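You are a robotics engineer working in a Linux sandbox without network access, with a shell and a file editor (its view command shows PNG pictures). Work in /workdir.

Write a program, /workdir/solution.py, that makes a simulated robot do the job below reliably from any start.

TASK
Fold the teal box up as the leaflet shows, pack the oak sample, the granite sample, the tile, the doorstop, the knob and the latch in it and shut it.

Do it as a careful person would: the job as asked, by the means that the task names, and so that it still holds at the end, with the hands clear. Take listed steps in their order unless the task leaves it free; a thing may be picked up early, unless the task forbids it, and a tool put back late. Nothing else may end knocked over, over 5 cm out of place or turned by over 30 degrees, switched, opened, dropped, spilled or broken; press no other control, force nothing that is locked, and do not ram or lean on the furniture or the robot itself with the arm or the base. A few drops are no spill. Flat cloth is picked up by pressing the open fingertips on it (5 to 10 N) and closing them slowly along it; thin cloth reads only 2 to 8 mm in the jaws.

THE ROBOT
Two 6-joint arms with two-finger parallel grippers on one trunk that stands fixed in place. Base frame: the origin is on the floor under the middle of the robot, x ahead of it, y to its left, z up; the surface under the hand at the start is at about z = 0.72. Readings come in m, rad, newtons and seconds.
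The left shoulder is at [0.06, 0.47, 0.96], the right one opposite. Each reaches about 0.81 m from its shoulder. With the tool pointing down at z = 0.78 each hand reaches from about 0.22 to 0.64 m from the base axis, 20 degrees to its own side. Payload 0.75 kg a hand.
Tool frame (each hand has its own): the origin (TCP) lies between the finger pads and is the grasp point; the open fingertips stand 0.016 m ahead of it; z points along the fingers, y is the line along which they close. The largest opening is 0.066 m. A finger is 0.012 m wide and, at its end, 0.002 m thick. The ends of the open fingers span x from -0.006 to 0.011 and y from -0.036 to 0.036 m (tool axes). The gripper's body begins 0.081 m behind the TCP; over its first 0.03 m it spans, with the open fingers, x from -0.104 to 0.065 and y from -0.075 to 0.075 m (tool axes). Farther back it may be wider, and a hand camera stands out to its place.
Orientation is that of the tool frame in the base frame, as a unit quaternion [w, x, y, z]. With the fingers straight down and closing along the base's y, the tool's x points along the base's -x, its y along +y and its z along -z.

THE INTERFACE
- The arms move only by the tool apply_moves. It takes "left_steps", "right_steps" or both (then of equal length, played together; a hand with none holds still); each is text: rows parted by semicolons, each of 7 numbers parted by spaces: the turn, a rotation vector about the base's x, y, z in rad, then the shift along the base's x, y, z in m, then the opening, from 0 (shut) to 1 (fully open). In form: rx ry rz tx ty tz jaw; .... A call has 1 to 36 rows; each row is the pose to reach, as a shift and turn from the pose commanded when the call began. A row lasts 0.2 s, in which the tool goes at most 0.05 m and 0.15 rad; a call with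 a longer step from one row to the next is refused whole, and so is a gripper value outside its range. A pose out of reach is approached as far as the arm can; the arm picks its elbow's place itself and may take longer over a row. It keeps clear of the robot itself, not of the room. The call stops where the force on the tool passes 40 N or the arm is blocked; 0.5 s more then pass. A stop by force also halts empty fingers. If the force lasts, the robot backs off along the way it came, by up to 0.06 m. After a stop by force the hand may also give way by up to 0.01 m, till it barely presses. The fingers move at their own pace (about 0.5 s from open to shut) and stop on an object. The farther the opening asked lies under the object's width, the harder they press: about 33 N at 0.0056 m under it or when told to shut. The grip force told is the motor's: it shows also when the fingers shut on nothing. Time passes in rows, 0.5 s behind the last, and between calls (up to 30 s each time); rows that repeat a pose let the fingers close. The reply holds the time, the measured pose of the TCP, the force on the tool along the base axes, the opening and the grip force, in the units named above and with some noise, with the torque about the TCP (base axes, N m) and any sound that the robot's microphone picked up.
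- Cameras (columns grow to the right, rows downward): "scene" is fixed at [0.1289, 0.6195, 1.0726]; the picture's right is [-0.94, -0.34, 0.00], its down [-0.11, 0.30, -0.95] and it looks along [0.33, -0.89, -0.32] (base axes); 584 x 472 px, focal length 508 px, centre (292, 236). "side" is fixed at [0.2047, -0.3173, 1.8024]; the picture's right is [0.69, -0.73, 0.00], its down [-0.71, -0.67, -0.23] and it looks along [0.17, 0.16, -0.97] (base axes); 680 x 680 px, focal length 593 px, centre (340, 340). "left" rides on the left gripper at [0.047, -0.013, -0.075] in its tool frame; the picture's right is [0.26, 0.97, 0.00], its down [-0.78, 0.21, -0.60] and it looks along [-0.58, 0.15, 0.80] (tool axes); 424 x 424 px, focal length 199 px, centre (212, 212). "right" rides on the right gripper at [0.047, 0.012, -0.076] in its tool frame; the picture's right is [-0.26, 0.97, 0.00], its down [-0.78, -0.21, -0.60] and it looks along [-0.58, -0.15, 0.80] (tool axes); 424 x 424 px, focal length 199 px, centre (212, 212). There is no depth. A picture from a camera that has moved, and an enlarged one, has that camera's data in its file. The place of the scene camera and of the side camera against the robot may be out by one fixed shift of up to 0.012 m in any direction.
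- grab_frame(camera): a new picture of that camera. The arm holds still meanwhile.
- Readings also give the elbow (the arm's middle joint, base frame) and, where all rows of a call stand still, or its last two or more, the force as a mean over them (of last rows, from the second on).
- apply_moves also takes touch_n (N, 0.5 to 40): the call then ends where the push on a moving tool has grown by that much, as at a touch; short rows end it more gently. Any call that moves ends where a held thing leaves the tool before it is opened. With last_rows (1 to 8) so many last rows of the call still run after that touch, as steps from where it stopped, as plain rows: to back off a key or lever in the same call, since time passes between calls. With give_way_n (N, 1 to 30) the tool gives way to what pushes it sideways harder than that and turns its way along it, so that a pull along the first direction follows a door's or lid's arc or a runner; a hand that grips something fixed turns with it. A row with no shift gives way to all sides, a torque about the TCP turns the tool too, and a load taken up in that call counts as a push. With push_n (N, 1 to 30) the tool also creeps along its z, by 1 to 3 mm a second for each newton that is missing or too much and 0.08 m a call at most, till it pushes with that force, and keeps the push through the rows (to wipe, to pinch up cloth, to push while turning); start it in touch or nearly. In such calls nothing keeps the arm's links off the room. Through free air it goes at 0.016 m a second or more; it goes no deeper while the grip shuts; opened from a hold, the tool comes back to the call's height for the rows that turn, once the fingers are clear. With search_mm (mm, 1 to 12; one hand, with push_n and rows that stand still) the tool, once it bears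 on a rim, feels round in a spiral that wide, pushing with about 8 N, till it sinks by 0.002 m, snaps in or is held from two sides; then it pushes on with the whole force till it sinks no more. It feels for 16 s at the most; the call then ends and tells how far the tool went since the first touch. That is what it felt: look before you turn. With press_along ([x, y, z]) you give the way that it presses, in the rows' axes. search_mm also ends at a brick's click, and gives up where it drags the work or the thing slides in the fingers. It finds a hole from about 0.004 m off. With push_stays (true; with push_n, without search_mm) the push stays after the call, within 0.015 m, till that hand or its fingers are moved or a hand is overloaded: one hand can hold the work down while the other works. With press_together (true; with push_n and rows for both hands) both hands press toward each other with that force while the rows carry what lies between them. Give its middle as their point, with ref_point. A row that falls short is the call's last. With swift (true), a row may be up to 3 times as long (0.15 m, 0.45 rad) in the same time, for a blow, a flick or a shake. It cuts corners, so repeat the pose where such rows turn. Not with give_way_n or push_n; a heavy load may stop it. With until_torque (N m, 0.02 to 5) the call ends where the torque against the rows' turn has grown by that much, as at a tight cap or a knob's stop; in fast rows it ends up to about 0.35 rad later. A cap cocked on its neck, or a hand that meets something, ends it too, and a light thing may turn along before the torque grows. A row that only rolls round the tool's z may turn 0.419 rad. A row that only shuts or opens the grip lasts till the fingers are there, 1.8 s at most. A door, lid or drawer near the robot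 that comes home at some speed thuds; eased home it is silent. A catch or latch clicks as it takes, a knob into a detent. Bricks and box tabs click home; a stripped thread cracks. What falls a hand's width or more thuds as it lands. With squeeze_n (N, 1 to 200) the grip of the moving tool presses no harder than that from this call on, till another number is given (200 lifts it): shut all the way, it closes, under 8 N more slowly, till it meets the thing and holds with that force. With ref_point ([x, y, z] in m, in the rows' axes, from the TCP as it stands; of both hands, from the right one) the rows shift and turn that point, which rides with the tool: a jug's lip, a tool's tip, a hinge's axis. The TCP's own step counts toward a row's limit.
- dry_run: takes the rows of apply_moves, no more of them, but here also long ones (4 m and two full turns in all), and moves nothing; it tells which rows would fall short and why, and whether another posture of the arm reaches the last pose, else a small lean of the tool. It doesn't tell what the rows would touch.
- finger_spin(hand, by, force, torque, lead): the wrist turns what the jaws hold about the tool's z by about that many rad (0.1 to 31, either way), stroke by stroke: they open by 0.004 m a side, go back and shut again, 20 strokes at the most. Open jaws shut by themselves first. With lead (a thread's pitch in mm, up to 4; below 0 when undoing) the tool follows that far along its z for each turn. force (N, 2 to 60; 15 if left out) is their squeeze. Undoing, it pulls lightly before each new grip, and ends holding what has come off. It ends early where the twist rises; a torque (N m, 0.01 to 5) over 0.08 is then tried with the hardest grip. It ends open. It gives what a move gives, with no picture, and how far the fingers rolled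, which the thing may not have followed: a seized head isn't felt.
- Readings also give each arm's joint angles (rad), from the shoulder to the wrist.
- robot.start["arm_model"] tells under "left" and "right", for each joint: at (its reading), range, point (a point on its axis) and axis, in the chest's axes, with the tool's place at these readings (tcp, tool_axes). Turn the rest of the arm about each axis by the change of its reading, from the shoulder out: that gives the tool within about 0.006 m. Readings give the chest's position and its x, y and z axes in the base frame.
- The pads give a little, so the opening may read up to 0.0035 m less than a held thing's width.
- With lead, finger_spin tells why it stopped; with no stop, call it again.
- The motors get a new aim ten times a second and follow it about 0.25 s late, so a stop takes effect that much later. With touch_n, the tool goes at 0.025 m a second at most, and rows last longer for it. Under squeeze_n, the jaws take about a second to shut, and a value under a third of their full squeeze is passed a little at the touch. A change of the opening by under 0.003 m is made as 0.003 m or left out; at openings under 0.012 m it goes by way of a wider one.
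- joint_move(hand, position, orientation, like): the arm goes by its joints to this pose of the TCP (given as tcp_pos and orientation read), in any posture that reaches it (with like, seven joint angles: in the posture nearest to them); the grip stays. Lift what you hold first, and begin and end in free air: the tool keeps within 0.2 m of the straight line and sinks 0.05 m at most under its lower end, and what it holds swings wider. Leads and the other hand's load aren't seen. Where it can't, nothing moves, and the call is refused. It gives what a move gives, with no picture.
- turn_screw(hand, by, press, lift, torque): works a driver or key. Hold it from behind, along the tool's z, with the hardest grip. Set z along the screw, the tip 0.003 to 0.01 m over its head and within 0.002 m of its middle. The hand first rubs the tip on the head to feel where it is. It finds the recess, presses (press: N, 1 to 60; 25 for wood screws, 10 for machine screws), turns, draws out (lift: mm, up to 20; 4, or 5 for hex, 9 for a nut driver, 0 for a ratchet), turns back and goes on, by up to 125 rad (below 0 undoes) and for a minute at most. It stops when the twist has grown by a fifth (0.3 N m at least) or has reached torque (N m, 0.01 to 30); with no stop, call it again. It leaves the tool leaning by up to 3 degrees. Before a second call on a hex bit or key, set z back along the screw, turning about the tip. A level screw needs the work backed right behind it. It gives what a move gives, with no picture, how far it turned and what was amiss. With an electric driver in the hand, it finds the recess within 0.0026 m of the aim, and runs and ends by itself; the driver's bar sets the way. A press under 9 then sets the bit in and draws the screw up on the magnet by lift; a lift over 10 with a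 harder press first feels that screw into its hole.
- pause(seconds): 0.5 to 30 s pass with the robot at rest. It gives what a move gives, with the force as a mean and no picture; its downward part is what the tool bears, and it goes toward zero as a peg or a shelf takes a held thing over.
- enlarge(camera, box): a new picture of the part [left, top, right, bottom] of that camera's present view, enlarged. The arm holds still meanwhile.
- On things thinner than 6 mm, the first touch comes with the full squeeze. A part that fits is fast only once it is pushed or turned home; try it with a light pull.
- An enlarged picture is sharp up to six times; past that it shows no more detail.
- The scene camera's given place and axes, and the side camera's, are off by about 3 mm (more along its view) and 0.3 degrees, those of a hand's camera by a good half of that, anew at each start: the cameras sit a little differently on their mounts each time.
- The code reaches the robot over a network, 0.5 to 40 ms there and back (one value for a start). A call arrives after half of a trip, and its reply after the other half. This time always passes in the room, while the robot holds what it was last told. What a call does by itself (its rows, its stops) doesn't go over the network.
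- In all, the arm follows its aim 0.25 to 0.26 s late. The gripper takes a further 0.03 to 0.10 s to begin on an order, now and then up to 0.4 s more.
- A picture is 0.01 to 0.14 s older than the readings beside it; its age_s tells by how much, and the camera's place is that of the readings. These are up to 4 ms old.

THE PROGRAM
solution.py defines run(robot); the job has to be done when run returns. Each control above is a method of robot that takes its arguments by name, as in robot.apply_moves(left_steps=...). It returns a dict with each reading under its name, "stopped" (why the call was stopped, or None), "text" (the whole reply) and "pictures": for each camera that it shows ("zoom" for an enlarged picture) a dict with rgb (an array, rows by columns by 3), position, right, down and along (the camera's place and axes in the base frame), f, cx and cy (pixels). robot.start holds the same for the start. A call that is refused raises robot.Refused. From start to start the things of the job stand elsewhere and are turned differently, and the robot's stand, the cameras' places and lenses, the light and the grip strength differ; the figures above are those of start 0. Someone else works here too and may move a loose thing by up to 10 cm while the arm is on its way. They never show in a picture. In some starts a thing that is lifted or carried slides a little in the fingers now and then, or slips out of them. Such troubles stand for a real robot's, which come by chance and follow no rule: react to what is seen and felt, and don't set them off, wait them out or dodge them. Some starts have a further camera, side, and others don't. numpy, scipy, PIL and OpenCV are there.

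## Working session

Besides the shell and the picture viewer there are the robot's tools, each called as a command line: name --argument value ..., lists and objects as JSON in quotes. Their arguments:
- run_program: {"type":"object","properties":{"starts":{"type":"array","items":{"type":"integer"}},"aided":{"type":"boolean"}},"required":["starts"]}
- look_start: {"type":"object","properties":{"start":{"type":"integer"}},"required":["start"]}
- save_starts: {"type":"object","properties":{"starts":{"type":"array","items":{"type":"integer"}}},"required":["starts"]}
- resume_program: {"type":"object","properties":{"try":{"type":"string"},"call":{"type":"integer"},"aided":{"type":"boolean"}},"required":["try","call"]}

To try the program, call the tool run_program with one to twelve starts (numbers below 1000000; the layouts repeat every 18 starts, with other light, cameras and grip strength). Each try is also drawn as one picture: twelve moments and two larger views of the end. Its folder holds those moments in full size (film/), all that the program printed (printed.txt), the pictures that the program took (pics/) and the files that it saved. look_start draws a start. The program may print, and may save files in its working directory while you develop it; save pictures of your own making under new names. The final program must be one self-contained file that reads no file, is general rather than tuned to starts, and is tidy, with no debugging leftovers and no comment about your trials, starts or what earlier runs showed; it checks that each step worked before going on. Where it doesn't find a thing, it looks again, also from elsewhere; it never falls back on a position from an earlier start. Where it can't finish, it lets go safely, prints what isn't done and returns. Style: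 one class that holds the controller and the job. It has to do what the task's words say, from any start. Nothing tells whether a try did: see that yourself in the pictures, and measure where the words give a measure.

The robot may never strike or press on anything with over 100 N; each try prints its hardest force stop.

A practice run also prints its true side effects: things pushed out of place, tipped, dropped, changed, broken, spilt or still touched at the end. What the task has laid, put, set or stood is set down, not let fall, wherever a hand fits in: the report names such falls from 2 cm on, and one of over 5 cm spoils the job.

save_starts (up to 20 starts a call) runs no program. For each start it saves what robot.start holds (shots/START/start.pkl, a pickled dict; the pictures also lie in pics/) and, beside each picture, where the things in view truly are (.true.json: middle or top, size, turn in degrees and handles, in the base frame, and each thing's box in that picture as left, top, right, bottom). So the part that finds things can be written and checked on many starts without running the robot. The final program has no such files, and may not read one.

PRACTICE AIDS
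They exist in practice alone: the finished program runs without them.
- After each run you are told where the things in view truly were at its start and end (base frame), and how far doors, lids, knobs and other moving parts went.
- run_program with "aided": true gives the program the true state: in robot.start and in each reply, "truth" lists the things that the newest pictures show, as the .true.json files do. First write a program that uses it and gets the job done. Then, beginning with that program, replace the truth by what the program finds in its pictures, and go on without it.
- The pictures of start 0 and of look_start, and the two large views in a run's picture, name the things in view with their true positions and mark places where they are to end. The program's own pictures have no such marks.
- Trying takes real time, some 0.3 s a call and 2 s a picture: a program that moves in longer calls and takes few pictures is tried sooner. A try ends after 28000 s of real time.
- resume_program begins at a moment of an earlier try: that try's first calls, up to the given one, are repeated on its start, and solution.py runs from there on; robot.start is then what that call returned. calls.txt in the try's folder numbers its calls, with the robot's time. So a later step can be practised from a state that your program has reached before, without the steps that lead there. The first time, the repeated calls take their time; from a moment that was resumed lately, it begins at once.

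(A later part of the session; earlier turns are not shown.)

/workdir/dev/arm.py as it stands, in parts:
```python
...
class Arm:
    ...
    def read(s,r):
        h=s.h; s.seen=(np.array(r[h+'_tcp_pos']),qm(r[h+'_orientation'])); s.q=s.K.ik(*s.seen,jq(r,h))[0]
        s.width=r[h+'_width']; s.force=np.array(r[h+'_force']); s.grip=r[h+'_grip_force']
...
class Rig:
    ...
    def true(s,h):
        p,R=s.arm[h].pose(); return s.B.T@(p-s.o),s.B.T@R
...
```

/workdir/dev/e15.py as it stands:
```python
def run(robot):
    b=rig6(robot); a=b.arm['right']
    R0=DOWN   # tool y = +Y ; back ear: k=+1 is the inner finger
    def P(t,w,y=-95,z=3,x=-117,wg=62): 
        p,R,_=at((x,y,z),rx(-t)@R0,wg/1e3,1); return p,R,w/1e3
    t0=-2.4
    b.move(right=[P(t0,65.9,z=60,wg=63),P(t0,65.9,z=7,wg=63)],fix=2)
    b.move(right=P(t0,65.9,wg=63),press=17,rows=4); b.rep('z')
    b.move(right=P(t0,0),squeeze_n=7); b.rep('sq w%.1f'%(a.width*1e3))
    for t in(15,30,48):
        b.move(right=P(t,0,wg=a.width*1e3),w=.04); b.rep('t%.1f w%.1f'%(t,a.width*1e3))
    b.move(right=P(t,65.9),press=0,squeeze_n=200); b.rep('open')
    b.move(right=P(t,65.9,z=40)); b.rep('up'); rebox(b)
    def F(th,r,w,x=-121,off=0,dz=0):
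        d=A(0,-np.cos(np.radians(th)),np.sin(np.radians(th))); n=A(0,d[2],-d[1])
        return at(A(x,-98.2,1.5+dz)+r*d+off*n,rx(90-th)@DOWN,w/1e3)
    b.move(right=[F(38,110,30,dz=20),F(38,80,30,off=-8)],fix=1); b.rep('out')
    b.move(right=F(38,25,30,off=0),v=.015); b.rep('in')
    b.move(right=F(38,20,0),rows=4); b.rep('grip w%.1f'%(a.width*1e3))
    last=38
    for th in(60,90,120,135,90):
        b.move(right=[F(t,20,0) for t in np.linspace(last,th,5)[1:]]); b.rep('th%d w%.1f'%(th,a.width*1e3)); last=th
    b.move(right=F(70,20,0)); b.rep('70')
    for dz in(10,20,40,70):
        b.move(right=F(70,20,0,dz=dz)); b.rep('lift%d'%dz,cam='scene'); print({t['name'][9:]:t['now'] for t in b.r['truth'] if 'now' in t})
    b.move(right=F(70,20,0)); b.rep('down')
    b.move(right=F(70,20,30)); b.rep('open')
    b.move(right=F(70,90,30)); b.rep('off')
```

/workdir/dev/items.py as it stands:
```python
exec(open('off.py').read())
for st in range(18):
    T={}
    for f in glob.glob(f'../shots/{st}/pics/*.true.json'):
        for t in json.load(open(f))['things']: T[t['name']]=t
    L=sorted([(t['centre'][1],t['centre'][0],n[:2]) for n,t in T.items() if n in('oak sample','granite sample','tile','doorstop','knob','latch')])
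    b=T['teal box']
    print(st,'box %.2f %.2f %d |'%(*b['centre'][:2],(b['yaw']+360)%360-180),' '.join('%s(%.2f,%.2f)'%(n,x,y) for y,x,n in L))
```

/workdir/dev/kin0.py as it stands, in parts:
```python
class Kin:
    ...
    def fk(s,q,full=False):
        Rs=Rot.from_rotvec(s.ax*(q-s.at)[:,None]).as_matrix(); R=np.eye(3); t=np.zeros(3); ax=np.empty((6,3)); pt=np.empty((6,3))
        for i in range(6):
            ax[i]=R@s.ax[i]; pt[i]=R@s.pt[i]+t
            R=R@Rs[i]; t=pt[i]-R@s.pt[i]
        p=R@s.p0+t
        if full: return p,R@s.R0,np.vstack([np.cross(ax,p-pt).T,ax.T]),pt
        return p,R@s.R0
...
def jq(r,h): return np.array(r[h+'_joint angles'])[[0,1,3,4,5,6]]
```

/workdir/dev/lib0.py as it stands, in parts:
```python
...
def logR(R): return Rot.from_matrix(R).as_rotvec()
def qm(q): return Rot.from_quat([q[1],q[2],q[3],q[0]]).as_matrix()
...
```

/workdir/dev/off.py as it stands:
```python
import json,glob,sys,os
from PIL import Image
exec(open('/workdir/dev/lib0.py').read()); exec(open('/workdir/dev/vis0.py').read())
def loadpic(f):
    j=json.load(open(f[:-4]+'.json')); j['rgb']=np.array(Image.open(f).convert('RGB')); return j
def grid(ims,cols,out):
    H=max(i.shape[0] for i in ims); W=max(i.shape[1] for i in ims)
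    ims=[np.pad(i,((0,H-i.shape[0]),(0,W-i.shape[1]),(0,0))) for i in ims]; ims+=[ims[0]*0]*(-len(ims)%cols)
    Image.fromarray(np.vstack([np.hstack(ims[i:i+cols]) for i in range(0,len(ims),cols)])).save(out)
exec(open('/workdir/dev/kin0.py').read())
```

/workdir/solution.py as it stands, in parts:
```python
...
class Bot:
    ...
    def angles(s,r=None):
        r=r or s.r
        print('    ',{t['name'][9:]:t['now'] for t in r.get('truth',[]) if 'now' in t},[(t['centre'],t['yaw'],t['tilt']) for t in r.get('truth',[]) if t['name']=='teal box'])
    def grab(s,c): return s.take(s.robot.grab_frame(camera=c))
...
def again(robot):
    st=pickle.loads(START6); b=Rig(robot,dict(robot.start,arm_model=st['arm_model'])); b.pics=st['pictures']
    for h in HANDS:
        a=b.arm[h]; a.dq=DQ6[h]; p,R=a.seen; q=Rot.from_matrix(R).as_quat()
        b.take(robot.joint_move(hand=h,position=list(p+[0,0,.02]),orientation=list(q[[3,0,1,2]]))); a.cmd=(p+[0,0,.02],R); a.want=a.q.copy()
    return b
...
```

```bash
cd /workdir/dev
cat fitk.py | head -30; python3 items.py; python3 - <<'E'
exec(open('off.py').read())
for st in(6,0):
  s0=pickle.load(open(f'../shots/{st}/start.pkl','rb'))
  for h in('right','left'):
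    K=Kin(s0,h); p,R,J,pt=K.fk(np.zeros(6),True); print(h,p,R.round(4).tolist()); print(pt.round(4).tolist(),J[3:].T.round(4).tolist())
    p,R=K.fk(jq(s0,h)); print(p-s0[h+'_tcp_pos'],logR(R@qm(s0[h+'_orientation']).T))
print(K.lim, s0['chest position'], s0['chest axes'])
for st in range(18):
  s0=pickle.load(open(f'../shots/{st}/start.pkl','rb')); print(st,s0['chest position'],Kin(s0,'right').pt[0],end=' | ')
E
```

```text
exec(open('off.py').read())
D=pickle.load(open('../runs/022_start6/k.pkl','rb')); s0=pickle.load(open('../shots/6/start.pkl','rb'))
E=[];T=[]
for h,qc,q,want,way,F,M,tip in D:
    J=Kin(s0,h).fk(q,True)[2]; t=J.T@np.r_[F,M]; E.append(qc-q); T.append(t)
    if np.linalg.norm(F)>12: print(h[0],np.round((want-q)*1e3),np.round(t,1),F,M,np.round(tip*1e3,1))
E=np.array(E);T=np.array(T)
for j in range(6): print(j,np.polyfit(E[:,j],T[:,j],1),np.corrcoef(E[:,j],T[:,j])[0,1])
0 box 0.38 -0.29 -12 | do(0.32,-0.05) kn(0.56,-0.05) ti(0.47,0.00) la(0.62,0.12) oa(0.35,0.12) gr(0.45,0.14)
1 box 0.47 -0.30 -17 | oa(0.31,-0.08) do(0.42,-0.06) la(0.52,-0.02) kn(0.25,0.06) ti(0.41,0.08) gr(0.56,0.08)
2 box 0.33 -0.36 -38 | la(0.31,-0.07) ti(0.50,-0.05) oa(0.42,0.02) do(0.26,0.04) kn(0.42,0.11) gr(0.29,0.13)
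3 box 0.37 -0.09 22 | ti(0.59,0.18) kn(0.33,0.21) la(0.42,0.27) oa(0.28,0.29) do(0.35,0.39) gr(0.44,0.39)
4 box 0.34 -0.31 -20 | do(0.58,-0.04) oa(0.49,-0.03) la(0.35,-0.02) gr(0.24,0.05) kn(0.41,0.10) ti(0.43,0.19)
5 box 0.34 -0.16 13 | do(0.56,0.07) la(0.42,0.12) gr(0.61,0.17) ti(0.48,0.22) oa(0.37,0.22) kn(0.30,0.28)
6 box 0.45 -0.16 10 | kn(0.59,0.11) do(0.36,0.12) la(0.46,0.15) oa(0.27,0.17) gr(0.56,0.22) ti(0.44,0.29)
7 box 0.37 -0.23 23 | kn(0.60,-0.05) ti(0.53,0.02) do(0.28,0.03) oa(0.40,0.09) la(0.28,0.14) gr(0.51,0.19)
8 box 0.37 -0.18 -27 | la(0.55,0.06) gr(0.29,0.10) ti(0.42,0.15) oa(0.26,0.21) do(0.48,0.23) kn(0.41,0.26)
9 box 0.38 -0.35 29 | gr(0.59,-0.07) do(0.43,-0.01) oa(0.29,0.04) la(0.59,0.04) kn(0.29,0.14) ti(0.54,0.15)
10 box 0.43 -0.24 -23 | oa(0.43,0.03) la(0.64,0.09) do(0.32,0.10) gr(0.46,0.13) ti(0.59,0.26) kn(0.39,0.28)
11 box 0.36 -0.25 -29 | gr(0.58,-0.04) do(0.28,0.01) oa(0.39,0.07) la(0.27,0.10) kn(0.53,0.16) ti(0.42,0.19)
12 box 0.44 -0.28 -9 | oa(0.52,-0.02) do(0.27,0.02) gr(0.38,0.09) ti(0.59,0.14) la(0.30,0.17) kn(0.40,0.26)
13 box 0.33 -0.14 -7 | do(0.33,0.10) gr(0.41,0.16) kn(0.64,0.17) la(0.51,0.18) oa(0.31,0.24) ti(0.57,0.26)
14 box 0.43 -0.18 -15 | do(0.26,0.07) gr(0.39,0.11) kn(0.42,0.20) ti(0.66,0.20) la(0.27,0.23) oa(0.41,0.27)
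15 box 0.31 -0.24 -1 | la(0.50,-0.20) ti(0.44,-0.02) kn(0.57,0.00) do(0.23,0.01) gr(0.46,0.08) oa(0.21,0.17)
16 box 0.40 -0.31 7 | kn(0.44,0.01) gr(0.54,0.02) la(0.45,0.10) ti(0.60,0.11) do(0.27,0.16) oa(0.45,0.24)
17 box 0.52 -0.28 -2 | oa(0.41,-0.03) do(0.42,0.05) kn(0.64,0.12) la(0.53,0.13) gr(0.42,0.16) ti(0.59,0.22)
right [ 0.1194 -0.47    1.7597] [[1.0, -0.0007, -0.0008], [0.0007, 1.0, 0.0], [0.0008, -0.0, 1.0]]
[[0.06, -0.47, 0.9119], [0.06, -0.47, 0.96], [0.1195, -0.47, 1.26], [0.1195, -0.47, 1.46], [0.1195, -0.47, 1.56], [0.1195, -0.47, 1.6647]] [[0.0, 0.0, 1.0], [0.0001, 1.0, 0.0], [0.0001, 1.0, 0.0], [-0.0001, -0.0, 1.0], [0.0001, 1.0, -0.0], [-0.0, 0.0, 1.0]]
[ 0.0005 -0.0003  0.0001] [ 0.001  -0.0009  0.0001]
left [0.1196 0.47   1.7598] [[1.0, 0.0007, -0.0007], [-0.0007, 1.0, -0.0001], [0.0007, 0.0001, 1.0]]
[[0.06, 0.47, 0.912], [0.06, 0.47, 0.96], [0.1195, 0.47, 1.26], [0.1195, 0.47, 1.46], [0.1196, 0.47, 1.5601], [0.1196, 0.47, 1.6648]] [[0.0, 0.0, -1.0], [-0.0001, 1.0, 0.0], [-0.0001, 1.0, 0.0], [-0.0001, 0.0001, -1.0], [-0.0001, 1.0, 0.0001], [-0.0001, 0.0001, -1.0]]
[-0.     -0.     -0.0002] [-0.0008 -0.001  -0.0008]
right [ 0.1194 -0.47    1.7599] [[1.0, -0.0007, -0.0008], [0.0007, 1.0, -0.0001], [0.0008, 0.0001, 1.0]]
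[[0.06, -0.47, 0.9119], [0.06, -0.47, 0.96], [0.1195, -0.47, 1.26], [0.1195, -0.47, 1.46], [0.1194, -0.47, 1.5601], [0.1195, -0.47, 1.6649]] [[0.0, 0.0, 1.0], [0.0001, 1.0, 0.0], [0.0001, 1.0, 0.0], [-0.0, 0.0, 1.0], [0.0, 1.0, 0.0], [-0.0, -0.0, 1.0]]
[-0.0002 -0.0002  0.0004] [-0.      0.0009 -0.0029]
left [0.1194 0.47   1.7598] [[1.0, 0.0006, -0.0009], [-0.0006, 1.0, -0.0001], [0.0009, 0.0001, 1.0]]
[[0.06, 0.47, 0.912], [0.06, 0.47, 0.96], [0.1196, 0.47, 1.26], [0.1195, 0.47, 1.46], [0.1195, 0.47, 1.56], [0.1195, 0.47, 1.6648]] [[0.0, 0.0, -1.0], [-0.0, 1.0, 0.0], [-0.0, 1.0, -0.0], [-0.0, 0.0, -1.0], [-0.0001, 1.0, -0.0], [0.0001, 0.0001, -1.0]]
[ 0.0002  0.0001 -0.0005] [0.0012 0.0011 0.0018]
[[-3.0543  3.0543]
 [-1.8151  1.2217]
 [ 0.0349  3.1067]
 [-3.0543  3.0543]
 [-1.8326  2.1991]
 [-3.0543  3.0543]] [-0.0, -0.0, 0.9599] [[1.0, 0.0004, 0.0], [-0.0004, 1.0, 0.0], [0.0, 0.0, 1.0]]
0 [-0.0, -0.0, 0.9599] [ 0.06   -0.47    0.9119] | 1 [-0.0001, 0.0002, 0.96] [ 0.06  -0.47   0.912] | 2 [-0.0, 0.0001, 0.9601] [ 0.06  -0.47   0.912] | 3 [-0.0001, -0.0001, 0.96] [ 0.06  -0.47   0.912] | 4 [-0.0001, -0.0001, 0.96] [ 0.06  -0.47   0.912] | 5 [-0.0003, 0.0002, 0.9599] [ 0.06   -0.47    0.9119] | 6 [-0.0, -0.0, 0.96] [ 0.06   -0.47    0.9119] | 7 [-0.0001, -0.0001, 0.96] [ 0.06  -0.47   0.912] | 8 [-0.0001, 0.0, 0.96] [ 0.06  -0.47   0.912] | 9 [0.0, 0.0001, 0.9599] [ 0.06  -0.47   0.912] | 10 [0.0, 0.0001, 0.96] [ 0.06   -0.47    0.9119] | 11 [0.0001, 0.0001, 0.96] [ 0.06  -0.47   0.912] | 12 [-0.0001, 0.0001, 0.9599] [ 0.06   -0.47    0.9119] | 13 [-0.0001, 0.0001, 0.9601] [ 0.06  -0.47   0.912] | 14 [0.0, 0.0001, 0.9602] [ 0.06   -0.47    0.9119] | 15 [-0.0001, -0.0, 0.96] [ 0.06   -0.47    0.9119] | 16 [-0.0001, -0.0, 0.96] [ 0.06  -0.47   0.912] | 17 [-0.0, 0.0002, 0.96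] [ 0.06  -0.47   0.912] | 
```

```bash
cd /workdir/dev; cat > g.py <<'E'
import itertools
from types import SimpleNamespace

import cv2
import numpy as np
from scipy.spatial.transform import Rotation

# Lengths are in mm and angles in degrees; joint angles alone are in radians.
HANDS = ('left', 'right')
TABLE = 720.0
OPEN = 65.9


def vec(*values):
    return np.array(values, float)


def shift(x=0.0, y=0.0, z=0.0):
    frame = np.eye(4)
    frame[:3, 3] = x, y, z
    return frame


def spin(rotvec):
    frame = np.eye(4)
    frame[:3, :3] = Rotation.from_rotvec(rotvec).as_matrix()
    return frame


def turn(axis, degrees):
    """Turn about 'x', 'y' or 'z'; an array of angles gives an array of frames."""
    angle = np.radians(degrees)
    i, j = {'x': (1, 2), 'y': (2, 0), 'z': (0, 1)}[axis]
    frame = np.zeros(np.shape(angle) + (4, 4)) + np.eye(4)
    frame[..., i, i] = frame[..., j, j] = np.cos(angle)
    frame[..., j, i] = np.sin(angle)
    frame[..., i, j] = -np.sin(angle)
    return frame


def inverse(frame):
    return np.linalg.inv(frame)


def apply(frame, points):
    return points @ np.swapaxes(frame[..., :3, :3], -1, -2) + (frame[..., None, :3, 3] if np.ndim(points) > 1 else frame[..., :3, 3])


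def turn_between(a, b):
    return Rotation.from_matrix(b[:3, :3] @ a[:3, :3].T).as_rotvec()


def gap(a, b):
    """Distance and angle between two frames."""
    return np.linalg.norm(b[:3, 3] - a[:3, 3]), np.degrees(np.linalg.norm(turn_between(a, b)))


def blend(a, b, share):
    frame = spin(share * turn_between(a, b)) @ a
    frame[:3, 3] = a[:3, 3] + share * (b[:3, 3] - a[:3, 3])
    return frame


def sweep(first, last, step=10.0):
    return np.linspace(first, last, int(np.ceil(abs(last - first) / step)) + 1)


def on_table(pose):
    """Frame of a place (x, y, yaw) on the table, or of an array of them."""
    pose = np.asarray(pose, float)
    frame = turn('z', pose[..., 2])
    frame[..., :2, 3] = pose[..., :2]
    frame[..., 2, 3] = TABLE
    return frame


# ---------------------------------------------------------------- the arms
# A hand's frame has the tool's axes and lies midway between the fingertips.
SHOULDER = {'left': vec(60, 470, 960), 'right': vec(60, -470, 960)}
JOINT_SIGN = {'left': vec(-1, 1, 1, -1, 1, -1), 'right': np.ones(6)}
JOINT_AXES = 'zyyzyz'
LINKS = ((0, 0, 0), (59.5, 0, 300), (0, 0, 300), (0, 0, 0), (0, 0, 0), (0, 0, 199.8))
JOINT_LOW = vec(-3.05, -1.81, 0.30, -3.05, -1.83, -3.05)
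JOINT_HIGH = vec(3.05, 1.22, 3.10, 3.05, 2.19, 3.05)
JOINT_STIFFNESS = vec(150, 300, 230, 25, 170, 15) * 1000  # N mm per rad
TIPS = shift(2, 0, 15)
DOWN = turn('y', 180)
ROLLS = (np.eye(4), turn('z', 180))
HAND_HULL = np.array(
    [(x, y, -65) for x in (-28, 28) for y in (-45, 45)]
    + [(x, y, z) for x in (-66, 63) for y in (-75, 75) for z in (-96, -126)]
    + [(-110, y, z) for y in (-30, 30) for z in (-100, -160)]
    + [(x, y, z) for x in (-35, 35) for y in (-35, 35) for z in (-155, -185, -215)], float)
PLATE_FRONT, PLATE_TOP = 180.0, 833.0


def chain(hand, q):
    """Frames of the six joints and, last, of the hand."""
    frame, frames = shift(*SHOULDER[hand]), []
    for axis, angle, link in zip(JOINT_AXES, np.degrees(q), LINKS):
        frame = frame @ turn(axis, angle)
        frames.append(frame)
        frame = frame @ shift(*link)
    return np.array(frames + [frame @ TIPS])


def forward(hand, q):
    return chain(hand, q)[-1]


def backward(hand, frames):
    """Joint angles for hand frames, in both postures of the wrist (first axis)."""
    wrist = (frames @ inverse(shift(*LINKS[5]) @ TIPS))[..., :3, 3] - SHOULDER[hand]
    out, up = np.hypot(wrist[..., 0], wrist[..., 1]), wrist[..., 2]
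    upper, lower, crook = np.hypot(59.5, 300), 300.0, np.arctan2(59.5, 300)
    bend = np.arccos(np.clip((out ** 2 + up ** 2 - upper ** 2 - lower ** 2) / (2 * upper * lower), -1, 1))
    q1 = np.arctan2(wrist[..., 1], wrist[..., 0])
    q2 = np.arctan2(out, up) - np.arctan2(lower * np.sin(bend), upper + lower * np.cos(bend)) - crook
    q3 = bend + crook
    m = turn('y', -np.degrees(q2 + q3)) @ turn('z', -np.degrees(q1)) @ frames
    q4, q6 = np.arctan2(m[..., 1, 2], m[..., 0, 2]), np.arctan2(m[..., 2, 1], -m[..., 2, 0])
    q5 = np.arccos(np.clip(m[..., 2, 2], -1, 1))
    return np.stack([np.stack([q1, q2, q3, q4, q5, q6], -1),
                     np.stack([q1, q2, q3, q4 - np.copysign(np.pi, q4), -q5, q6 - np.copysign(np.pi, q6)], -1)])


def nearest(postures, like):
    postures = like + (postures - like + np.pi) % (2 * np.pi) - np.pi
    far = np.abs(postures - like).sum(-1, keepdims=True)
    return np.where(far[0] <= far[1], postures[0], postures[1])


def joint_path(hand, frames):
    """Joint angles along paths of frames (..., n, 4, 4), begun with the forearm rolled least."""
    postures = backward(hand, frames)
    first = postures[:, ..., 0, :]
    path = [np.where(np.abs(first[0][..., 3:4]) < 1.9, first[0], first[1])]
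    for i in range(1, frames.shape[-3]):
        path.append(nearest(postures[:, ..., i, :], path[-1]))
    return np.stack(path, -2)


# ---------------------------------------------------------------- the box
# Its frame lies on the table under the middle of the floor; y points to the front wall.
CARD = 3.0


def make_panels():
    """Each panel's parent, its hinge (x outward, z up) and its outline, all in the flat blank."""
    def whole(half):
        return half + [(-x, y) for x, y in half[::-1]]

    def hinge(x, y, heading):
        return shift(x, y, CARD / 2) @ turn('z', heading)

    panels = {
        'floor': (None, np.eye(4), whole([(96.5, -101.5), (96.5, 101.5)])),
        'front': ('floor', hinge(0, 101.5, 90), whole([(96.5, 101.5), (98, 107), (98, 150.5)])),
        'rim': ('front', hinge(0, 150.5, 90), whole([(93.8, 150.5), (93.8, 157.3)])),
        'inner': ('rim', hinge(0, 157.3, 90),
                  whole([(93.8, 157.3), (91, 203.5), (71, 203.5), (69, 206.3), (38, 206.3), (36, 203.5)])),
        'back': ('floor', hinge(0, -101.5, -90), whole([(96.3, -151), (96.3, -101.5)])),
        'lid': ('back', hinge(0, -151, -90), whole([(92.5, -344), (92.5, -151)])),
        'tuck': ('lid', hinge(0, -343, -90), whole([(75.5, -385), (86, -343)]))}
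    for mark, k in (('+', 1), ('-', -1)):
        def half(outline):
            return [(k * x, y) for x, y in outline[::k]]
        panels['side' + mark] = ('floor', hinge(k * 96.5, 0, 90 - 90 * k),
                                 half([(96.5, -99), (145.5, -99), (145.5, 99), (96.5, 99)]))
        panels['front ear' + mark] = ('side' + mark, hinge(k * 122, 98.2, 90),
                                      half([(100, 98.2), (143.7, 98.2), (143.7, 136.5), (134.5, 157), (100, 157)]))
        panels['back ear' + mark] = ('side' + mark, hinge(k * 122, -98.2, -90),
                                     half([(100, -155), (134.3, -155), (143.5, -135.5), (143.5, -98.2), (100, -98.2)]))
        panels['wing' + mark] = ('lid', hinge(k * 91, -255, 90 - 90 * k),
                                 half([(91, -337.5), (133, -321.5), (133, -202), (122, -181), (114, -170.5),
                                       (107, -164), (100, -160), (91, -157.5)]))
    return {name: SimpleNamespace(parent=parent, hinge=frame, unhinge=inverse(frame), outline=np.array(outline, float))
            for name, (parent, frame, outline) in panels.items()}


PANELS = make_panels()


def folded(bends):
    """For each panel, the frame that takes its flat outline to where these bends put it."""
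    frames = {}
    for name, panel in PANELS.items():
        own = panel.hinge @ turn('y', -bends.get(name, 0.0)) @ panel.unhinge
        frames[name] = frames[panel.parent] @ own if panel.parent else own
    return frames


def crease(name, bends):
    """Frame of a panel's hinge, fixed to its parent."""
    return folded(bends)[PANELS[name].parent] @ PANELS[name].hinge


def facing(hinge, angle, out, along=0.0, off=0.0):
    """Hand that points at a hinge from `angle`, its tips `out` from it and `off` to the outer side."""
    return hinge @ turn('y', -angle) @ shift(out, along, -off) @ turn('y', -90) @ turn('z', 90)


def rim_points(bends, step=20.0):
    """Points all round every panel, in the box's frame."""
    points = []
    for name, frame in folded(bends).items():
        outline = PANELS[name].outline
        for a, b in zip(outline, np.roll(outline, -1, 0)):
            edge = np.linspace(a, b, int(np.linalg.norm(b - a) / step) + 1, endpoint=False)
            points.append(apply(frame, np.c_[edge, np.full(len(edge), CARD / 2)]))
    return np.concatenate(points)

E
python3 - <<'E'
exec(open('g.py').read())
import pickle
np.set_printoptions(precision=4,suppress=True)
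s0=pickle.load(open('../shots/6/start.pkl','rb'))
for h in HANDS:
    q=np.array(s0[h+'_joint angles'])[[0,1,3,4,5,6]]*JOINT_SIGN[h]; T=forward(h,q); print((T@inverse(TIPS))[:3,3],s0[h+'_tcp_pos'],q,backward(h,T))
print(facing(crease('side-',{}),90,20)); print(facing(crease('front',{}),45,20,off=5))
print(joint_path('right',np.array([shift(400,-300,730)@turn('x',t)@DOWN for t in(0,20,40)])))
import glob,json
print({t['centre'][2] for f in glob.glob('../shots/*/pics/000_side.true.json') for t in json.load(open(f))['things'] if t['name']=='tile'})
E
```

```text
[432.6004 293.2391 989.7724] [0.4327, 0.2932, 0.99] [-0.442  0.208  1.536 -0.002  1.414 -0.438] [[-0.442   0.208   1.536  -0.002   1.414  -0.438 ]
 [-0.442   0.208   1.536   3.1396 -1.414   2.7036]]
[ 337.6373 -101.5816 1002.3967] [0.3373, -0.1013, 1.0024] [0.925 0.374 1.248 0.    1.536 0.92 ] [[ 0.925   0.374   1.248  -0.      1.536   0.92  ]
 [ 0.925   0.374   1.248   3.1416 -1.536  -2.2216]]
[[ -0.   -1.    0.  -96.5]
 [ -1.    0.   -0.    0. ]
 [  0.   -0.   -1.   21.5]
 [  0.    0.    0.    1. ]]
[[ -1.      -0.      -0.       0.    ]
 [  0.       0.7071  -0.7071 119.1777]
 [  0.      -0.7071  -0.7071  12.1066]
 [  0.       0.       0.       1.    ]]
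[[ 0.4613  0.5385  1.9721 -0.      0.631   0.4613]
 [ 0.2751  0.5255  2.0794  0.6878  0.5451 -0.3206]
 [ 0.0931  0.6213  2.107   1.1945  0.759  -0.9508]]
{0.729}
```

```bash
cd /workdir/dev; cat > c.py <<'E'

class Stuck(Exception):
    """A step that cannot be done."""


class BoxPacker:
    # ------------------------------------------------------------ driving the arms
    def __init__(self, robot):
        self.robot = robot
        self.arms = {hand: SimpleNamespace(offset=np.zeros(6), way=np.zeros(6), trim=np.zeros((2, 6)),
                                           push=np.zeros(3), roll=ROLLS[0], jaw=OPEN) for hand in HANDS}
        self.place = vec(0, 0, 0)
        self.bends = dict.fromkeys(PANELS, 0.0)
        self.things = {}
        self.read(robot.start)

    @property
    def box(self):
        return on_table(self.place)

    def read(self, reply):
        self.reply = reply
        for hand, arm in self.arms.items():
            if hand + '_tcp_pos' in reply:
                arm.q = np.delete(reply[hand + '_joint angles'], 2) * JOINT_SIGN[hand]
                arm.width = reply[hand + '_width'] * 1000
                arm.force = np.array(reply[hand + '_force'])
        return reply

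    def hand(self, hand):
        """Where a hand is, in the base frame."""
        return forward(hand, self.arms[hand].q + self.arms[hand].offset)

    def aim(self, hand):
        return forward(hand, self.arms[hand].want + self.arms[hand].offset)

    def reset(self, hand, frame, like=None):
        """Go by the joints to a frame as the motors read it, so that the command is known again."""
        arm, tcp = self.arms[hand], frame @ inverse(TIPS)
        before = arm.q
        like = nearest(backward(hand, frame), before) if like is None else like
        self.read(self.robot.joint_move(
            hand=hand, position=list(tcp[:3, 3] / 1000), like=list(np.insert(like * JOINT_SIGN[hand], 2, 0)),
            orientation=list(np.roll(Rotation.from_matrix(tcp[:3, :3]).as_quat(), 1))))
        arm.command, arm.want, arm.way, arm.push = tcp, arm.q, np.sign(arm.q - before), np.zeros(3)
        arm.lost = False

    def lead(self, hand, q):
        """How far the command has to lead the joints, against their friction and the wanted push."""
        arm, frames = self.arms[hand], chain(hand, q)
        axes = np.array([frame[:3, 'xyz'.index(axis)] for frame, axis in zip(frames, JOINT_AXES)])
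        points, tips, along = frames[:6, :3, 3], frames[6, :3, 3], frames[6, :3, 2]
        weight = 1.2 * points[2] + 0.9 * (tips - 215 * along) + 1.1 * (tips - 125 * along) - 3.2 * points[1]
        load = -np.cross(axes[1], weight)[2] / 1040
        rising = vec(2.2, -4.5 * load, 1, 3.5, 3, 3) / 1000 + arm.trim[0]
        falling = vec(-2.2, -29.5 * load, -13, -2.5, -5, -4) / 1000 + arm.trim[1]
        return (rising * (1 + arm.way) + falling * (1 - arm.way)) / 2 \
            + np.cross(axes, tips - points) @ arm.push / JOINT_STIFFNESS

    def command(self, hand, q):
        arm = self.arms[hand]
        arm.way = np.clip(arm.way + (q - arm.want) / 0.0007, -1, 1)
        arm.want = q
        return forward(hand, q + self.lead(hand, q)) @ inverse(TIPS)

    def send(self, hand, commands, **options):
        """Play commanded TCP frames; tells whether they ran to their end."""
        arm, rows = self.arms[hand], []
        last = arm.command
        for command in commands:
            distance, angle = gap(last, command)
            count = int(max(distance / 48, angle / 8.2)) + 1
            rows += [blend(last, command, (i + 1) / count) for i in range(count)]
            last = command
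        for i in range(0, len(rows), 36):
            text = '; '.join(' '.join('%.5f' % value for value in (
                *turn_between(arm.command, row), *(row - arm.command)[:3, 3] / 1000, arm.jaw / OPEN))
                for row in rows[i:i + 36])
            reply = self.read(self.robot.apply_moves(**{hand + '_steps': text}, **options))
            arm.command = rows[i:i + 36][-1]
            if reply['stopped']:
                self.note('STOP ' + reply['stopped'][:100])
                arm.command, arm.want = forward(hand, arm.q) @ inverse(TIPS), arm.q
                arm.push, arm.lost = np.zeros(3), True
                return False
        return True

    def move(self, hand, path, step=30.0, twist=6.0, push=None, settle=False, frame=None):
        """Take a hand through frames given in the box's frame; `push` is the force to end with."""
        arm = self.arms[hand]
        last, goals = self.aim(hand), []
        for goal in (self.box if frame is None else frame) @ np.reshape(path, (-1, 4, 4)) @ arm.roll:
            distance, angle = gap(last, goal)
            count = int(max(distance / step, angle / twist)) + 1
            goals += [blend(last, goal, (i + 1) / count) for i in range(count)]
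            last = goal
        pushes = [arm.push] * len(goals)
        if push is not None:
            push = self.box[:3, :3] @ (vec(0, 0, -push) if np.isscalar(push) else vec(*push))
            goals += goals[-1:] * (3 - len(goals))
            pushes = np.linspace(arm.push, push, len(goals) + 1)[1:]
        commands = []
        for goal, arm.push in zip(goals, pushes):
            commands.append(self.command(hand, nearest(backward(hand, goal), arm.want + arm.offset) - arm.offset))
        done = self.send(hand, commands)
        if done and settle:
            self.settle(hand)
        return done

    def settle(self, hand):
        """Work off what is left between a free hand and its aim."""
        arm = self.arms[hand]
        for _ in range(2):
            distance, angle = gap(self.hand(hand), self.aim(hand))
            if distance < 1.2 and angle < 0.8:
                return
            error = arm.want - arm.q
            large = np.abs(error) > vec(1, 0.8, 1, 2.5, 2, 4) / 1000
            gain = np.where(error * arm.way > 0, 0.9, 0.5)
            arm.trim[(arm.way < 0) * 1, np.arange(6)] += np.clip(error, -0.008, 0.008) * large * gain
            arm.way = np.where(large, np.sign(error), arm.way)
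            self.send(hand, [self.command(hand, arm.want)])

    def jaws(self, hand, width, squeeze=200):
        arm = self.arms[hand]
        arm.jaw = min(width, OPEN)
        self.send(hand, [arm.command], squeeze_n=squeeze)
        return arm.width

    def wait(self, seconds):
        self.read(self.robot.pause(seconds=seconds))

    def rise(self, hand, height):
        """Straight up, till no part of the hand is lower than this over the table."""
        aim = self.aim(hand)
        lack = TABLE + height - min(aim[2, 3], apply(aim, HAND_HULL)[:, 2].min())
        if lack > 1:
            self.move(hand, shift(z=lack) @ aim @ self.arms[hand].roll, step=45, push=0, frame=np.eye(4))

    def travel(self, hand, frame, posture):
        """By the joints to a frame high in the air."""
        arm = self.arms[hand]
        goal = nearest(backward(hand, frame), posture) - arm.offset
        if not arm.lost:
            count = int(np.abs(goal - arm.want).max() / 0.13) + 1
            self.send(hand, [self.command(hand, q) for q in np.linspace(arm.want, goal, count + 1)[1:]])
        if arm.lost or np.abs(arm.q - goal).max() > 0.6:
            self.reset(hand, forward(hand, goal), goal)

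    def approach(self, hand, path, width, frame=None):
        """Bring a hand from above to the first frame of a path, rolled the way that suits the whole path."""
        arm = self.arms[hand]
        frame = self.box if frame is None else frame
        path = frame @ np.array(path)
        rooms = [self.room(hand, path @ roll) for roll in ROLLS]
        rolling = [abs(joint_path(hand, path @ roll)[0, 5] - arm.q[5]) for roll in ROLLS]
        best = int(np.argmax(np.minimum(rooms, 20) - rolling))
        self.note('room %s %s' % (hand, np.round(rooms)))
        height = rim_points(self.bends)[:, 2].max() + 45
        self.rise(hand, height)
        arm.roll, arm.jaw = ROLLS[best], width
        first = path[0] @ arm.roll
        lack = TABLE + height - min(first[2, 3], apply(first, HAND_HULL)[:, 2].min())
        self.travel(hand, shift(z=max(lack, 0)) @ first, joint_path(hand, path @ arm.roll)[0])
        self.move(hand, path[0], settle=True, frame=np.eye(4))

    def park(self, hand):
        side = 1 if hand == 'left' else -1
        self.approach(hand, [shift(300, side * 420, 1020) @ DOWN], OPEN, frame=np.eye(4))

    # ------------------------------------------------------------ finding room
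    def clearance(self, points):
        """Distance of points from the leaflet, which leans back from its foot."""
        ahead, aside, height = np.moveaxis(apply(inverse(self.leaflet), points), -1, 0)
        return np.maximum(0.8 * (0.73 * height - ahead), np.maximum(np.abs(aside) - 215, height - 270))

    def room(self, hand, paths):
        """Least margin of paths (..., n, 4, 4) to the joints' limits, the robot's plate and the leaflet."""
        q = joint_path(hand, paths)
        joints = (np.minimum(q - JOINT_LOW, JOINT_HIGH - q) * vec(100, 250, 100, 100, 100, 100)).min((-1, -2))
        swing = np.abs(np.diff(q[..., 3], prepend=q[..., :1, 3])).max(-1)
        points = apply(paths, HAND_HULL)
        plate = np.maximum(points[..., 0] - PLATE_FRONT, points[..., 2] - PLATE_TOP)
        return np.minimum(np.minimum(joints, 50 * (1.2 - swing)),
                          np.minimum(plate + 10, self.clearance(points)).min((-1, -2)))

    def box_room(self, places, support=()):
        """Least margin of the box at these places to what is around it."""
        frames = on_table(places)
        points = apply(frames, rim_points(self.bends))
        room = np.minimum(self.clearance(points), np.where(points[..., 2] > TABLE + 30, points[..., 0] - PLATE_FRONT, 99))
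        for thing in self.things.values():
            beside = np.linalg.norm(points[..., :2] - thing.place[:2], axis=-1) - thing.radius
            room = np.minimum(room, np.maximum(beside, points[..., 2] - TABLE - 25))
        corners = np.concatenate([PANELS[name].outline for name in ('floor', *support)])
        corners = apply(frames, np.c_[corners, np.zeros(len(corners))])
        return np.minimum(room.min(-1), corners[..., 0].min(-1) - self.table_edge + 10)

    def room_for(self, places, needs, support):
        room = self.box_room(places, support)
        for hand, path in needs:
            good = room > -15
            paths = on_table(places[good])[:, None] @ np.array(path)
            room[good] = np.minimum(room[good], np.max([self.room(hand, paths @ roll) for roll in ROLLS], 0))
        return room

    def best_place(self, needs, support=()):
        """Where the box should stand for these (hand, path) needs; its own place if that will do."""
        places = np.array([self.place, *itertools.product(range(280, 561, 10), range(-460, -99, 20), range(-48, 41, 8))])
        room = self.room_for(places, needs, support)
        way = np.linalg.norm((places - self.place) * (1, 1, 3), axis=1)
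        best = 0 if room[0] > 12 else np.argmax(np.minimum(room, 28) - way / 60 - 3 * (way > 0))
        self.note('place %s room %.0f (here %.0f)' % (np.round(places[best]), room[best], room[0]))
        return places[best]

    def route(self, place):
        return np.linspace(self.place, place, int(np.abs((place - self.place) * (1, 1, 3)).max() / 25) + 2)

    def drag(self, grip, place):
        """Slide the box to a place by a grip that the right hand has on it."""
        if np.any(place != self.place):
            self.move('right', on_table(self.route(place)) @ shift(z=1) @ grip, step=20, twist=4, frame=np.eye(4))
            self.place = place
            self.move('right', grip)

    def make_room(self, needs, support=()):
        """Carry the box, by one of its side walls, to where the hands can do what comes next."""
        place = self.best_place(needs, support)
        if np.all(place == self.place):
            return
        route = on_table(self.route(place))
        grips = [facing(crease(side, self.bends), self.bends[side], 24, along)
                 for side in ('side+', 'side-') if self.bends[side] > 60 for along in (0, -45, 45)]
        grip = max(grips, key=lambda g: min(25, max(self.room('right', route @ g @ roll) for roll in ROLLS)))
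        above = grip @ shift(z=-50)
        self.approach('right', [above, *inverse(self.box) @ route @ grip], 26)
        self.move('right', grip)
        self.jaws('right', 0)
        self.drag(grip, place)
        self.jaws('right', 20)
        self.move('right', above)
        self.look()

E
cat > j.py <<'E'
    # ------------------------------------------------------------ folding
    @staticmethod
    def ear_pinch(ear, angle, width, height=0.0):
        """The inner fingertip stands just behind an ear's hinge, the outer one beyond the ear's end."""
        inward = -5 * np.sign(PANELS[ear].hinge[0, 1] * PANELS[ear].hinge[0, 3])
        return facing(PANELS[ear].hinge @ shift(-3.2, inward, CARD / 2 + height), angle, 0, off=width / 2)

    def ear_pinch_path(self, ear):
        return [self.ear_pinch(ear, 87.6, 63, 45)] + [self.ear_pinch(ear, angle, 60) for angle in sweep(88, 138)]

    def tip_ear(self, ear):
        """Tip a flat ear up by its end edge, so that it can be taken hold of."""
        arm = self.arms['right']
        self.approach('right', self.ear_pinch_path(ear), OPEN)
        self.move('right', self.ear_pinch(ear, 87.6, 63, 4), settle=True)
        self.move('right', self.ear_pinch(ear, 87.6, 63), push=17)
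        self.jaws('right', 0, squeeze=7)
        self.note('pinched')
        for angle in (105, 120, 138):
            self.move('right', self.ear_pinch(ear, angle, arm.width), twist=2.4)
        self.note('tipped')
        width = arm.width
        self.jaws('right', OPEN)
        self.move('right', self.ear_pinch(ear, 110, (width + OPEN) / 2))
        self.move('right', self.ear_pinch(ear, 110, OPEN, 45), push=0)
        self.look()

    @staticmethod
    def ear_edges(ear, angle, height=0.0):
        """The fingers lie against the long edges of a tipped ear, whose side wall stands at `angle`."""
        hinge = PANELS[PANELS[ear].parent].hinge
        along = 126 * np.sign(hinge[1, 1] * PANELS[ear].hinge[1, 3])
        return facing(hinge @ turn('y', -angle) @ shift(25.4, along, 4.5 + height), 90, 0)

    def wall_path(self, name, rest, top, length):
        hinge = crease(name, self.bends)
        return [facing(hinge, 65, length + 25, off=22)] + [facing(hinge, angle, 24) for angle in sweep(65, top)]

    def raise_side(self, ear):
        """Hold a tipped ear by its edges, take the blank to where there is room, and turn the side wall up a little."""
        side = PANELS[ear].parent
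        lift = [self.ear_edges(ear, angle) for angle in sweep(0, 55)]
        place = self.best_place([('right', lift), ('right', self.wall_path(side, 24, 140, 49))])
        route = inverse(self.box) @ on_table(self.route(place))
        self.approach('right', [self.ear_edges(ear, 0, 45), *route @ lift[0], *route[-1] @ lift], 62)
        self.move('right', lift[0], step=15, settle=True)
        self.jaws('right', 0, squeeze=25)
        self.note('edge grip')
        self.drag(lift[0], place)
        self.move('right', lift)
        self.note('lifted')
        self.move('right', [self.ear_edges(ear, angle) for angle in sweep(45, 25)])
        self.jaws('right', 56)
        self.move('right', self.ear_edges(ear, 25, 60))
        self.look()

    def take_flap(self, hinge, rest, angle, length, out, path):
        """Shut the jaws on a flap's faces; the hand may point more steeply than the flap lies. Gives the grip's radius."""
        slant = np.radians(angle - rest)
        outer, inner = length * np.sin(slant) + CARD / 2, out * np.tan(slant) - CARD / 2
        off = (outer + inner) / 2 - 1
        self.approach('right', [facing(hinge, angle, length + 20, off=off), *path], max(outer - inner + 9, 20))
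        self.move('right', facing(hinge, angle, out, off=off), step=15, settle=True)
        self.jaws('right', 0)
        self.note('flap grip')
        radius = out / np.cos(slant) + 3 * np.sin(slant)
        self.move('right', facing(hinge, angle, radius), step=6)
        return radius

    def overbend(self, name, length, top=140, hold=20):
        """Bend a flap far past upright and hold it there, so that it springs back to about upright."""
        hinge, rest = crease(name, self.bends), self.bends[name]
        first = max(65, rest)
        radius = self.take_flap(hinge, rest, first, length, 18 if rest < 45 else 24,
                                [facing(hinge, angle, 24) for angle in sweep(first, top)])
        self.move('right', [facing(hinge, angle, radius) for angle in sweep(first, top)])
        self.note('over')
        self.wait(hold)
        self.move('right', [facing(hinge, angle, radius) for angle in sweep(top, 82)])
        self.jaws('right', 22)
        self.move('right', facing(hinge, 82, length + 25))
        self.look()

    def ear_grip(self, ear, angle, out=42.0, depth=14.0):
        """The hand comes down along the hinge of an upright ear and has it between the fingers."""
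        hinge = crease(ear, self.bends)
        up = np.sign(hinge[2, 1])
        return hinge @ turn('y', -angle) @ shift(out, up * (21.7 - depth), 0) @ turn('x', 90 * up)

    def ear_path(self, ear):
        rest = self.bends[ear]
        return [self.ear_grip(ear, rest, depth=-30)] + [self.ear_grip(ear, angle) for angle in sweep(rest, 158)]

    @staticmethod
    def holding_down(mark):
        """The left hand's shut fingers on the front flap, away from the side wall with this mark."""
        tips = shift(-55 if mark == '+' else 55, 183, CARD) @ turn('x', -35) @ DOWN @ turn('z', 90)
        return [shift(z=40) @ tips, tips]

    def hold_down(self, path, newtons=14):
        """Lower the left hand till it bears on what is under it."""
        arm = self.arms['left']
        self.approach('left', path, 0)
        self.move('left', shift(z=14) @ path[-1], step=10)
        free = arm.force[2]
        for height in range(10, -30, -2):
            self.move('left', shift(z=height) @ path[-1])
            if arm.force[2] - free > newtons:
                break
        self.note('held at %d' % height, 'left')

    def turn_ear(self, ear):
        path = self.ear_path(ear)
        self.approach('right', path, 22)
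        self.move('right', path[1], step=15, settle=True)
        self.jaws('right', 0)
        self.move('right', path[2:], twist=8)
        self.note('ear over')
        self.wait(15)
        self.move('right', [self.ear_grip(ear, angle) for angle in sweep(158, 90)], twist=8)
        self.jaws('right', 16)
        self.move('right', self.ear_grip(ear, 90, depth=-30))

    def turn_ears(self, mark):
        ears = ['front ear' + mark, 'back ear' + mark]
        hold = self.holding_down(mark)
        self.make_room([('left', hold)] + [('right', self.ear_path(ear)) for ear in ears])
        self.hold_down(hold)
        for ear in ears:
            self.turn_ear(ear)
        self.move('left', hold[0])
        self.look()

    def tilt_path(self, wall, ear):
        hinge, grip = PANELS[wall].hinge, self.ear_grip(ear, self.bends[ear], 32, 28)
        return [grip @ shift(z=-55)] + [hinge @ turn('y', angle) @ inverse(hinge) @ grip for angle in sweep(0, 50)]

    def tilt_tray(self, wall):
        """Tip the tray over a flat wall's hinge: the table bends the wall, which then stands off it."""
        path = self.tilt_path(wall, wall + ' ear-')
        self.make_room([('right', path)], (wall,))
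        self.approach('right', path, 20)
        self.move('right', path[1], step=15, settle=True)
        self.jaws('right', 0)
        self.move('right', path[2:], push=10)
        self.note('tilted')
        self.wait(10)
        self.move('right', path[:0:-1], push=0)
        self.jaws('right', 16)
        self.move('right', path[0])
        self.look()

E
cat > dv.py <<'E'
import pickle
np.set_printoptions(precision=1, suppress=True, linewidth=200)
TN={'front wall':'front','wall top':'rim','inner wall':'inner','back wall':'back','lid':'lid','lid flap':'tuck'}
for a_,m_ in(('left','+'),('right','-')): TN.update({a_+' side':'side'+m_,a_+' front ear':'front ear'+m_,a_+' back ear':'back ear'+m_,a_+' lid wing':'wing'+m_})
DQ6={'right':vec(10.5,8.8,-12.1,-26,4.3,-4.3)/1e3,'left':vec(3.6,-11.2,11.2,-15.5,-13.9,-2.6)/1e3*JOINT_SIGN['left']}
def short(n): return n.replace('front ','f').replace('back ','b')
class Dev(BoxPacker):
    tb=None; shown=None; verbose=1
    def read(s,r):
        super().read(r)
        if s.tb is None: s.tb={}; s.shown={}; s.tbox=None
        for t in r.get('truth',[]) or []:
            if 'now' in t: s.tb[TN[t['name'][9:]]]=t['now']
            elif t['name']=='teal box': s.tbox=t
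            elif t['name'] in('oak sample','granite sample','tile','doorstop','knob','latch'):
                s.things[t['name']]=SimpleNamespace(place=vec(t['centre'][0]*1e3,t['centre'][1]*1e3,t['yaw']),radius=np.hypot(*t['size'][:2])*500)
        for l in r.get('text','').split('\n'):
            if 'sound' in l or 'short' in l or 'heard' in l: print('   !',l[:140])
        return r
    def tplace(s): t=s.tbox; return vec(t['centre'][0]*1e3,t['centre'][1]*1e3,t['yaw']%360-180)
    def note(s,text,hand='right'):
        if text[:4]=='room' and max(map(float,text.split('[')[1][:-1].split()))>8: return
        if text[:4] in('room','plac'): print(text); return
        a=s.arm=s.arms[hand]; B=inverse(s.box); e=(B@s.hand(hand)-B@s.aim(hand))[:3,3]
        ch={short(n):v for n,v in s.tb.items() if abs(v-s.shown.get(n,0))>1}; s.shown.update({n:v for n,v in s.tb.items() if short(n) in ch})
        d=B[:3,:3]@np.r_[(s.tplace()-s.place)[:2],0]
        print(f"[{text}] w{a.width:.1f} e{np.round(e)} F{np.round(B[:3,:3]@a.force)} box{np.round([d[0],d[1],s.tbox['centre'][2]*1e3-721.5,s.tplace()[2]-s.place[2],s.tbox['tilt']])}".replace('. ',' ').replace('.]',']').replace('  ',' '),str(ch).replace("'",'').replace(': ',' '))
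    def look(s,tag='look'):
        s.note(tag); s.place=s.tplace(); s.bends.update(s.tb)
    def snap(s,cam='scene',P=(0,0,30),half=200):
        if cam in('left','right'): return s.read(s.robot.grab_frame(camera=cam))
        pic=PICS[cam]; d=apply(s.box,vec(*P))/1e3-pic['position']; z=d@pic['along']
        u=pic['cx']+pic['f']*(d@pic['right'])/z; v=pic['cy']+pic['f']*(d@pic['down'])/z; k=pic['f']*half/1e3/z
        H,W=pic['shape']; kx=k*W/H; u=np.clip(u,kx,W-kx); v=np.clip(v,k,H-k)
        return s.read(s.robot.enlarge(camera=cam,box=[int(b) for b in(u-kx,v-k,u+kx,v+k)]))
    def begin(s,bends=None):
        for h in HANDS: s.arms[h].offset=DQ6[h]
        s.leaflet=on_table((670,-80,0)); s.table_edge=200
        for n,(x,y,r) in dict(a=(588,107,16),b=(360,123,22),c=(464,148,41),d=(268,173,37)).items(): s.things[n]=SimpleNamespace(place=vec(x,y,0),radius=r)
        if bends: s.tb={**bends,**s.tb}
        s.shown=dict(s.tb)
        if s.tbox is None: s.read(s.robot.grab_frame(camera='scene'))
        s.place=s.tplace(); s.bends.update(s.tb)
        for h in HANDS: s.reset(h,shift(z=15)@forward(h,s.arms[h].q)); s.arms[h].jaw=s.arms[h].width
    def end(s): print('END',len(open('calls.txt').readlines()) if 0 else '',{n:v for n,v in s.tb.items() if abs(v)>1})
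E
python3 - <<'E'
import pickle
s0=pickle.load(open('/workdir/shots/6/start.pkl','rb'))
P={c:dict({k:v for k,v in s0['pictures'][c].items() if k in('position','right','down','along','f','cx','cy')},shape=s0['pictures'][c]['rgb'].shape[:2]) for c in('scene','side')}
import numpy as np
P={c:{k:(np.array(v).tolist()) for k,v in p.items()} for c,p in P.items()}
open('/workdir/dev/dv.py','a').write('PICS=%r\n'%P)
E
cat > e22.py <<'E'
def run(robot):
    b=Dev(robot); b.begin()
    b.tip_ear('back ear-'); b.raise_side('back ear-'); b.overbend('side-',49)
    b.make_room([('right',b.ear_pinch_path('front ear+'))])
    b.tip_ear('front ear+'); b.raise_side('front ear+'); b.overbend('side+',49)
    b.turn_ears('-'); b.turn_ears('+'); b.park('left'); b.end()
E
./mk g.py c.py j.py dv.py e22.py
cat > fake.py <<'E'
"""runs solution.py on a kinematic stand-in, to catch plain errors before a real run"""
import sys,pickle,numpy as np,time
exec(open('/workdir/solution.py').read())
class Fake:
    Refused=RuntimeError
    def __init__(s,st=6):
        s.start=pickle.load(open(f'/workdir/shots/{st}/start.pkl','rb')); s.r=dict(s.start); s.n=0
        s.start['truth']=[dict(name='teal box',centre=[.447,-.156,.7215],yaw=-170,tilt=0)]
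        s.T={h:forward(h,np.delete(s.r[h+'_joint angles'],2)*JOINT_SIGN[h])@inverse(TIPS) for h in HANDS}; s.r['stopped']=None; s.r['text']=''
    def set(s,h,T):
        q=nearest(backward(h,T@TIPS),np.delete(s.r[h+'_joint angles'],2)*JOINT_SIGN[h]); s.r[h+'_joint angles']=np.insert(q*JOINT_SIGN[h],2,0); s.T[h]=T
        if (q<JOINT_LOW).any() or (q>JOINT_HIGH).any(): print('LIMIT',h,q.round(2).tolist())
    def apply_moves(s,**k):
        s.n+=1
        for h in HANDS:
            if h+'_steps' in k:
                T0=s.T[h]
                for row in k[h+'_steps'].split(';'):
                    v=np.array(row.split(),float); T=spin(v[:3])@T0; T[:3,3]=T0[:3,3]+v[3:6]*1e3; s.set(h,T); s.r[h+'_width']=max(v[6]*.0659,.002)
        return dict(s.r)
    def joint_move(s,hand,position,orientation,like):
        T=np.eye(4); T[:3,:3]=Rotation.from_quat(np.roll(orientation,-1)).as_matrix(); T[:3,3]=np.array(position)*1e3; s.r[hand+'_joint angles']=like; s.set(hand,T); return dict(s.r)
    def pause(s,**k): return dict(s.r)
    grab_frame=enlarge=pause
E
cat > t1.py <<'E'
exec(open('fake.py').read())
Dev.look=lambda s,tag='':None
on=Dev.note; Dev.note=lambda s,t,h='right': on(s,t) if t[:4] in('room','plac') else None
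t=time.time(); f=Fake(); b=Dev(f); b.begin()
b.tip_ear('back ear-'); b.raise_side('back ear-'); b.bends['side-']=24; b.overbend('side-',49); b.bends['side-']=80
b.make_room([('right',b.ear_pinch_path('front ear+'))])
b.tip_ear('front ear+'); b.raise_side('front ear+'); b.bends['side+']=24; b.overbend('side+',49); b.bends['side+']=80
b.turn_ears('-'); b.turn_ears('+'); b.park('left')
for e in PANELS:
    if 'ear' in e: b.bends[e]=88
b.tilt_tray('front'); b.tilt_tray('back'); print(f.n,time.time()-t)
E
python3 t1.py
```

```text
place [ 460. -240.    0.] room 28 (here -6)
place [ 410. -260.    8.] room 31 (here -48)
place [ 380. -260.   -8.] room 29 (here -33)
place [ 400. -220.    0.] room 35 (here -48)
place [ 370. -240.    0.] room 35 (here -36)
place [ 370. -240.    0.] room 22 (here 22)
place [ 400. -240.   16.] room 29 (here 5)
223 5.171889781951904
```

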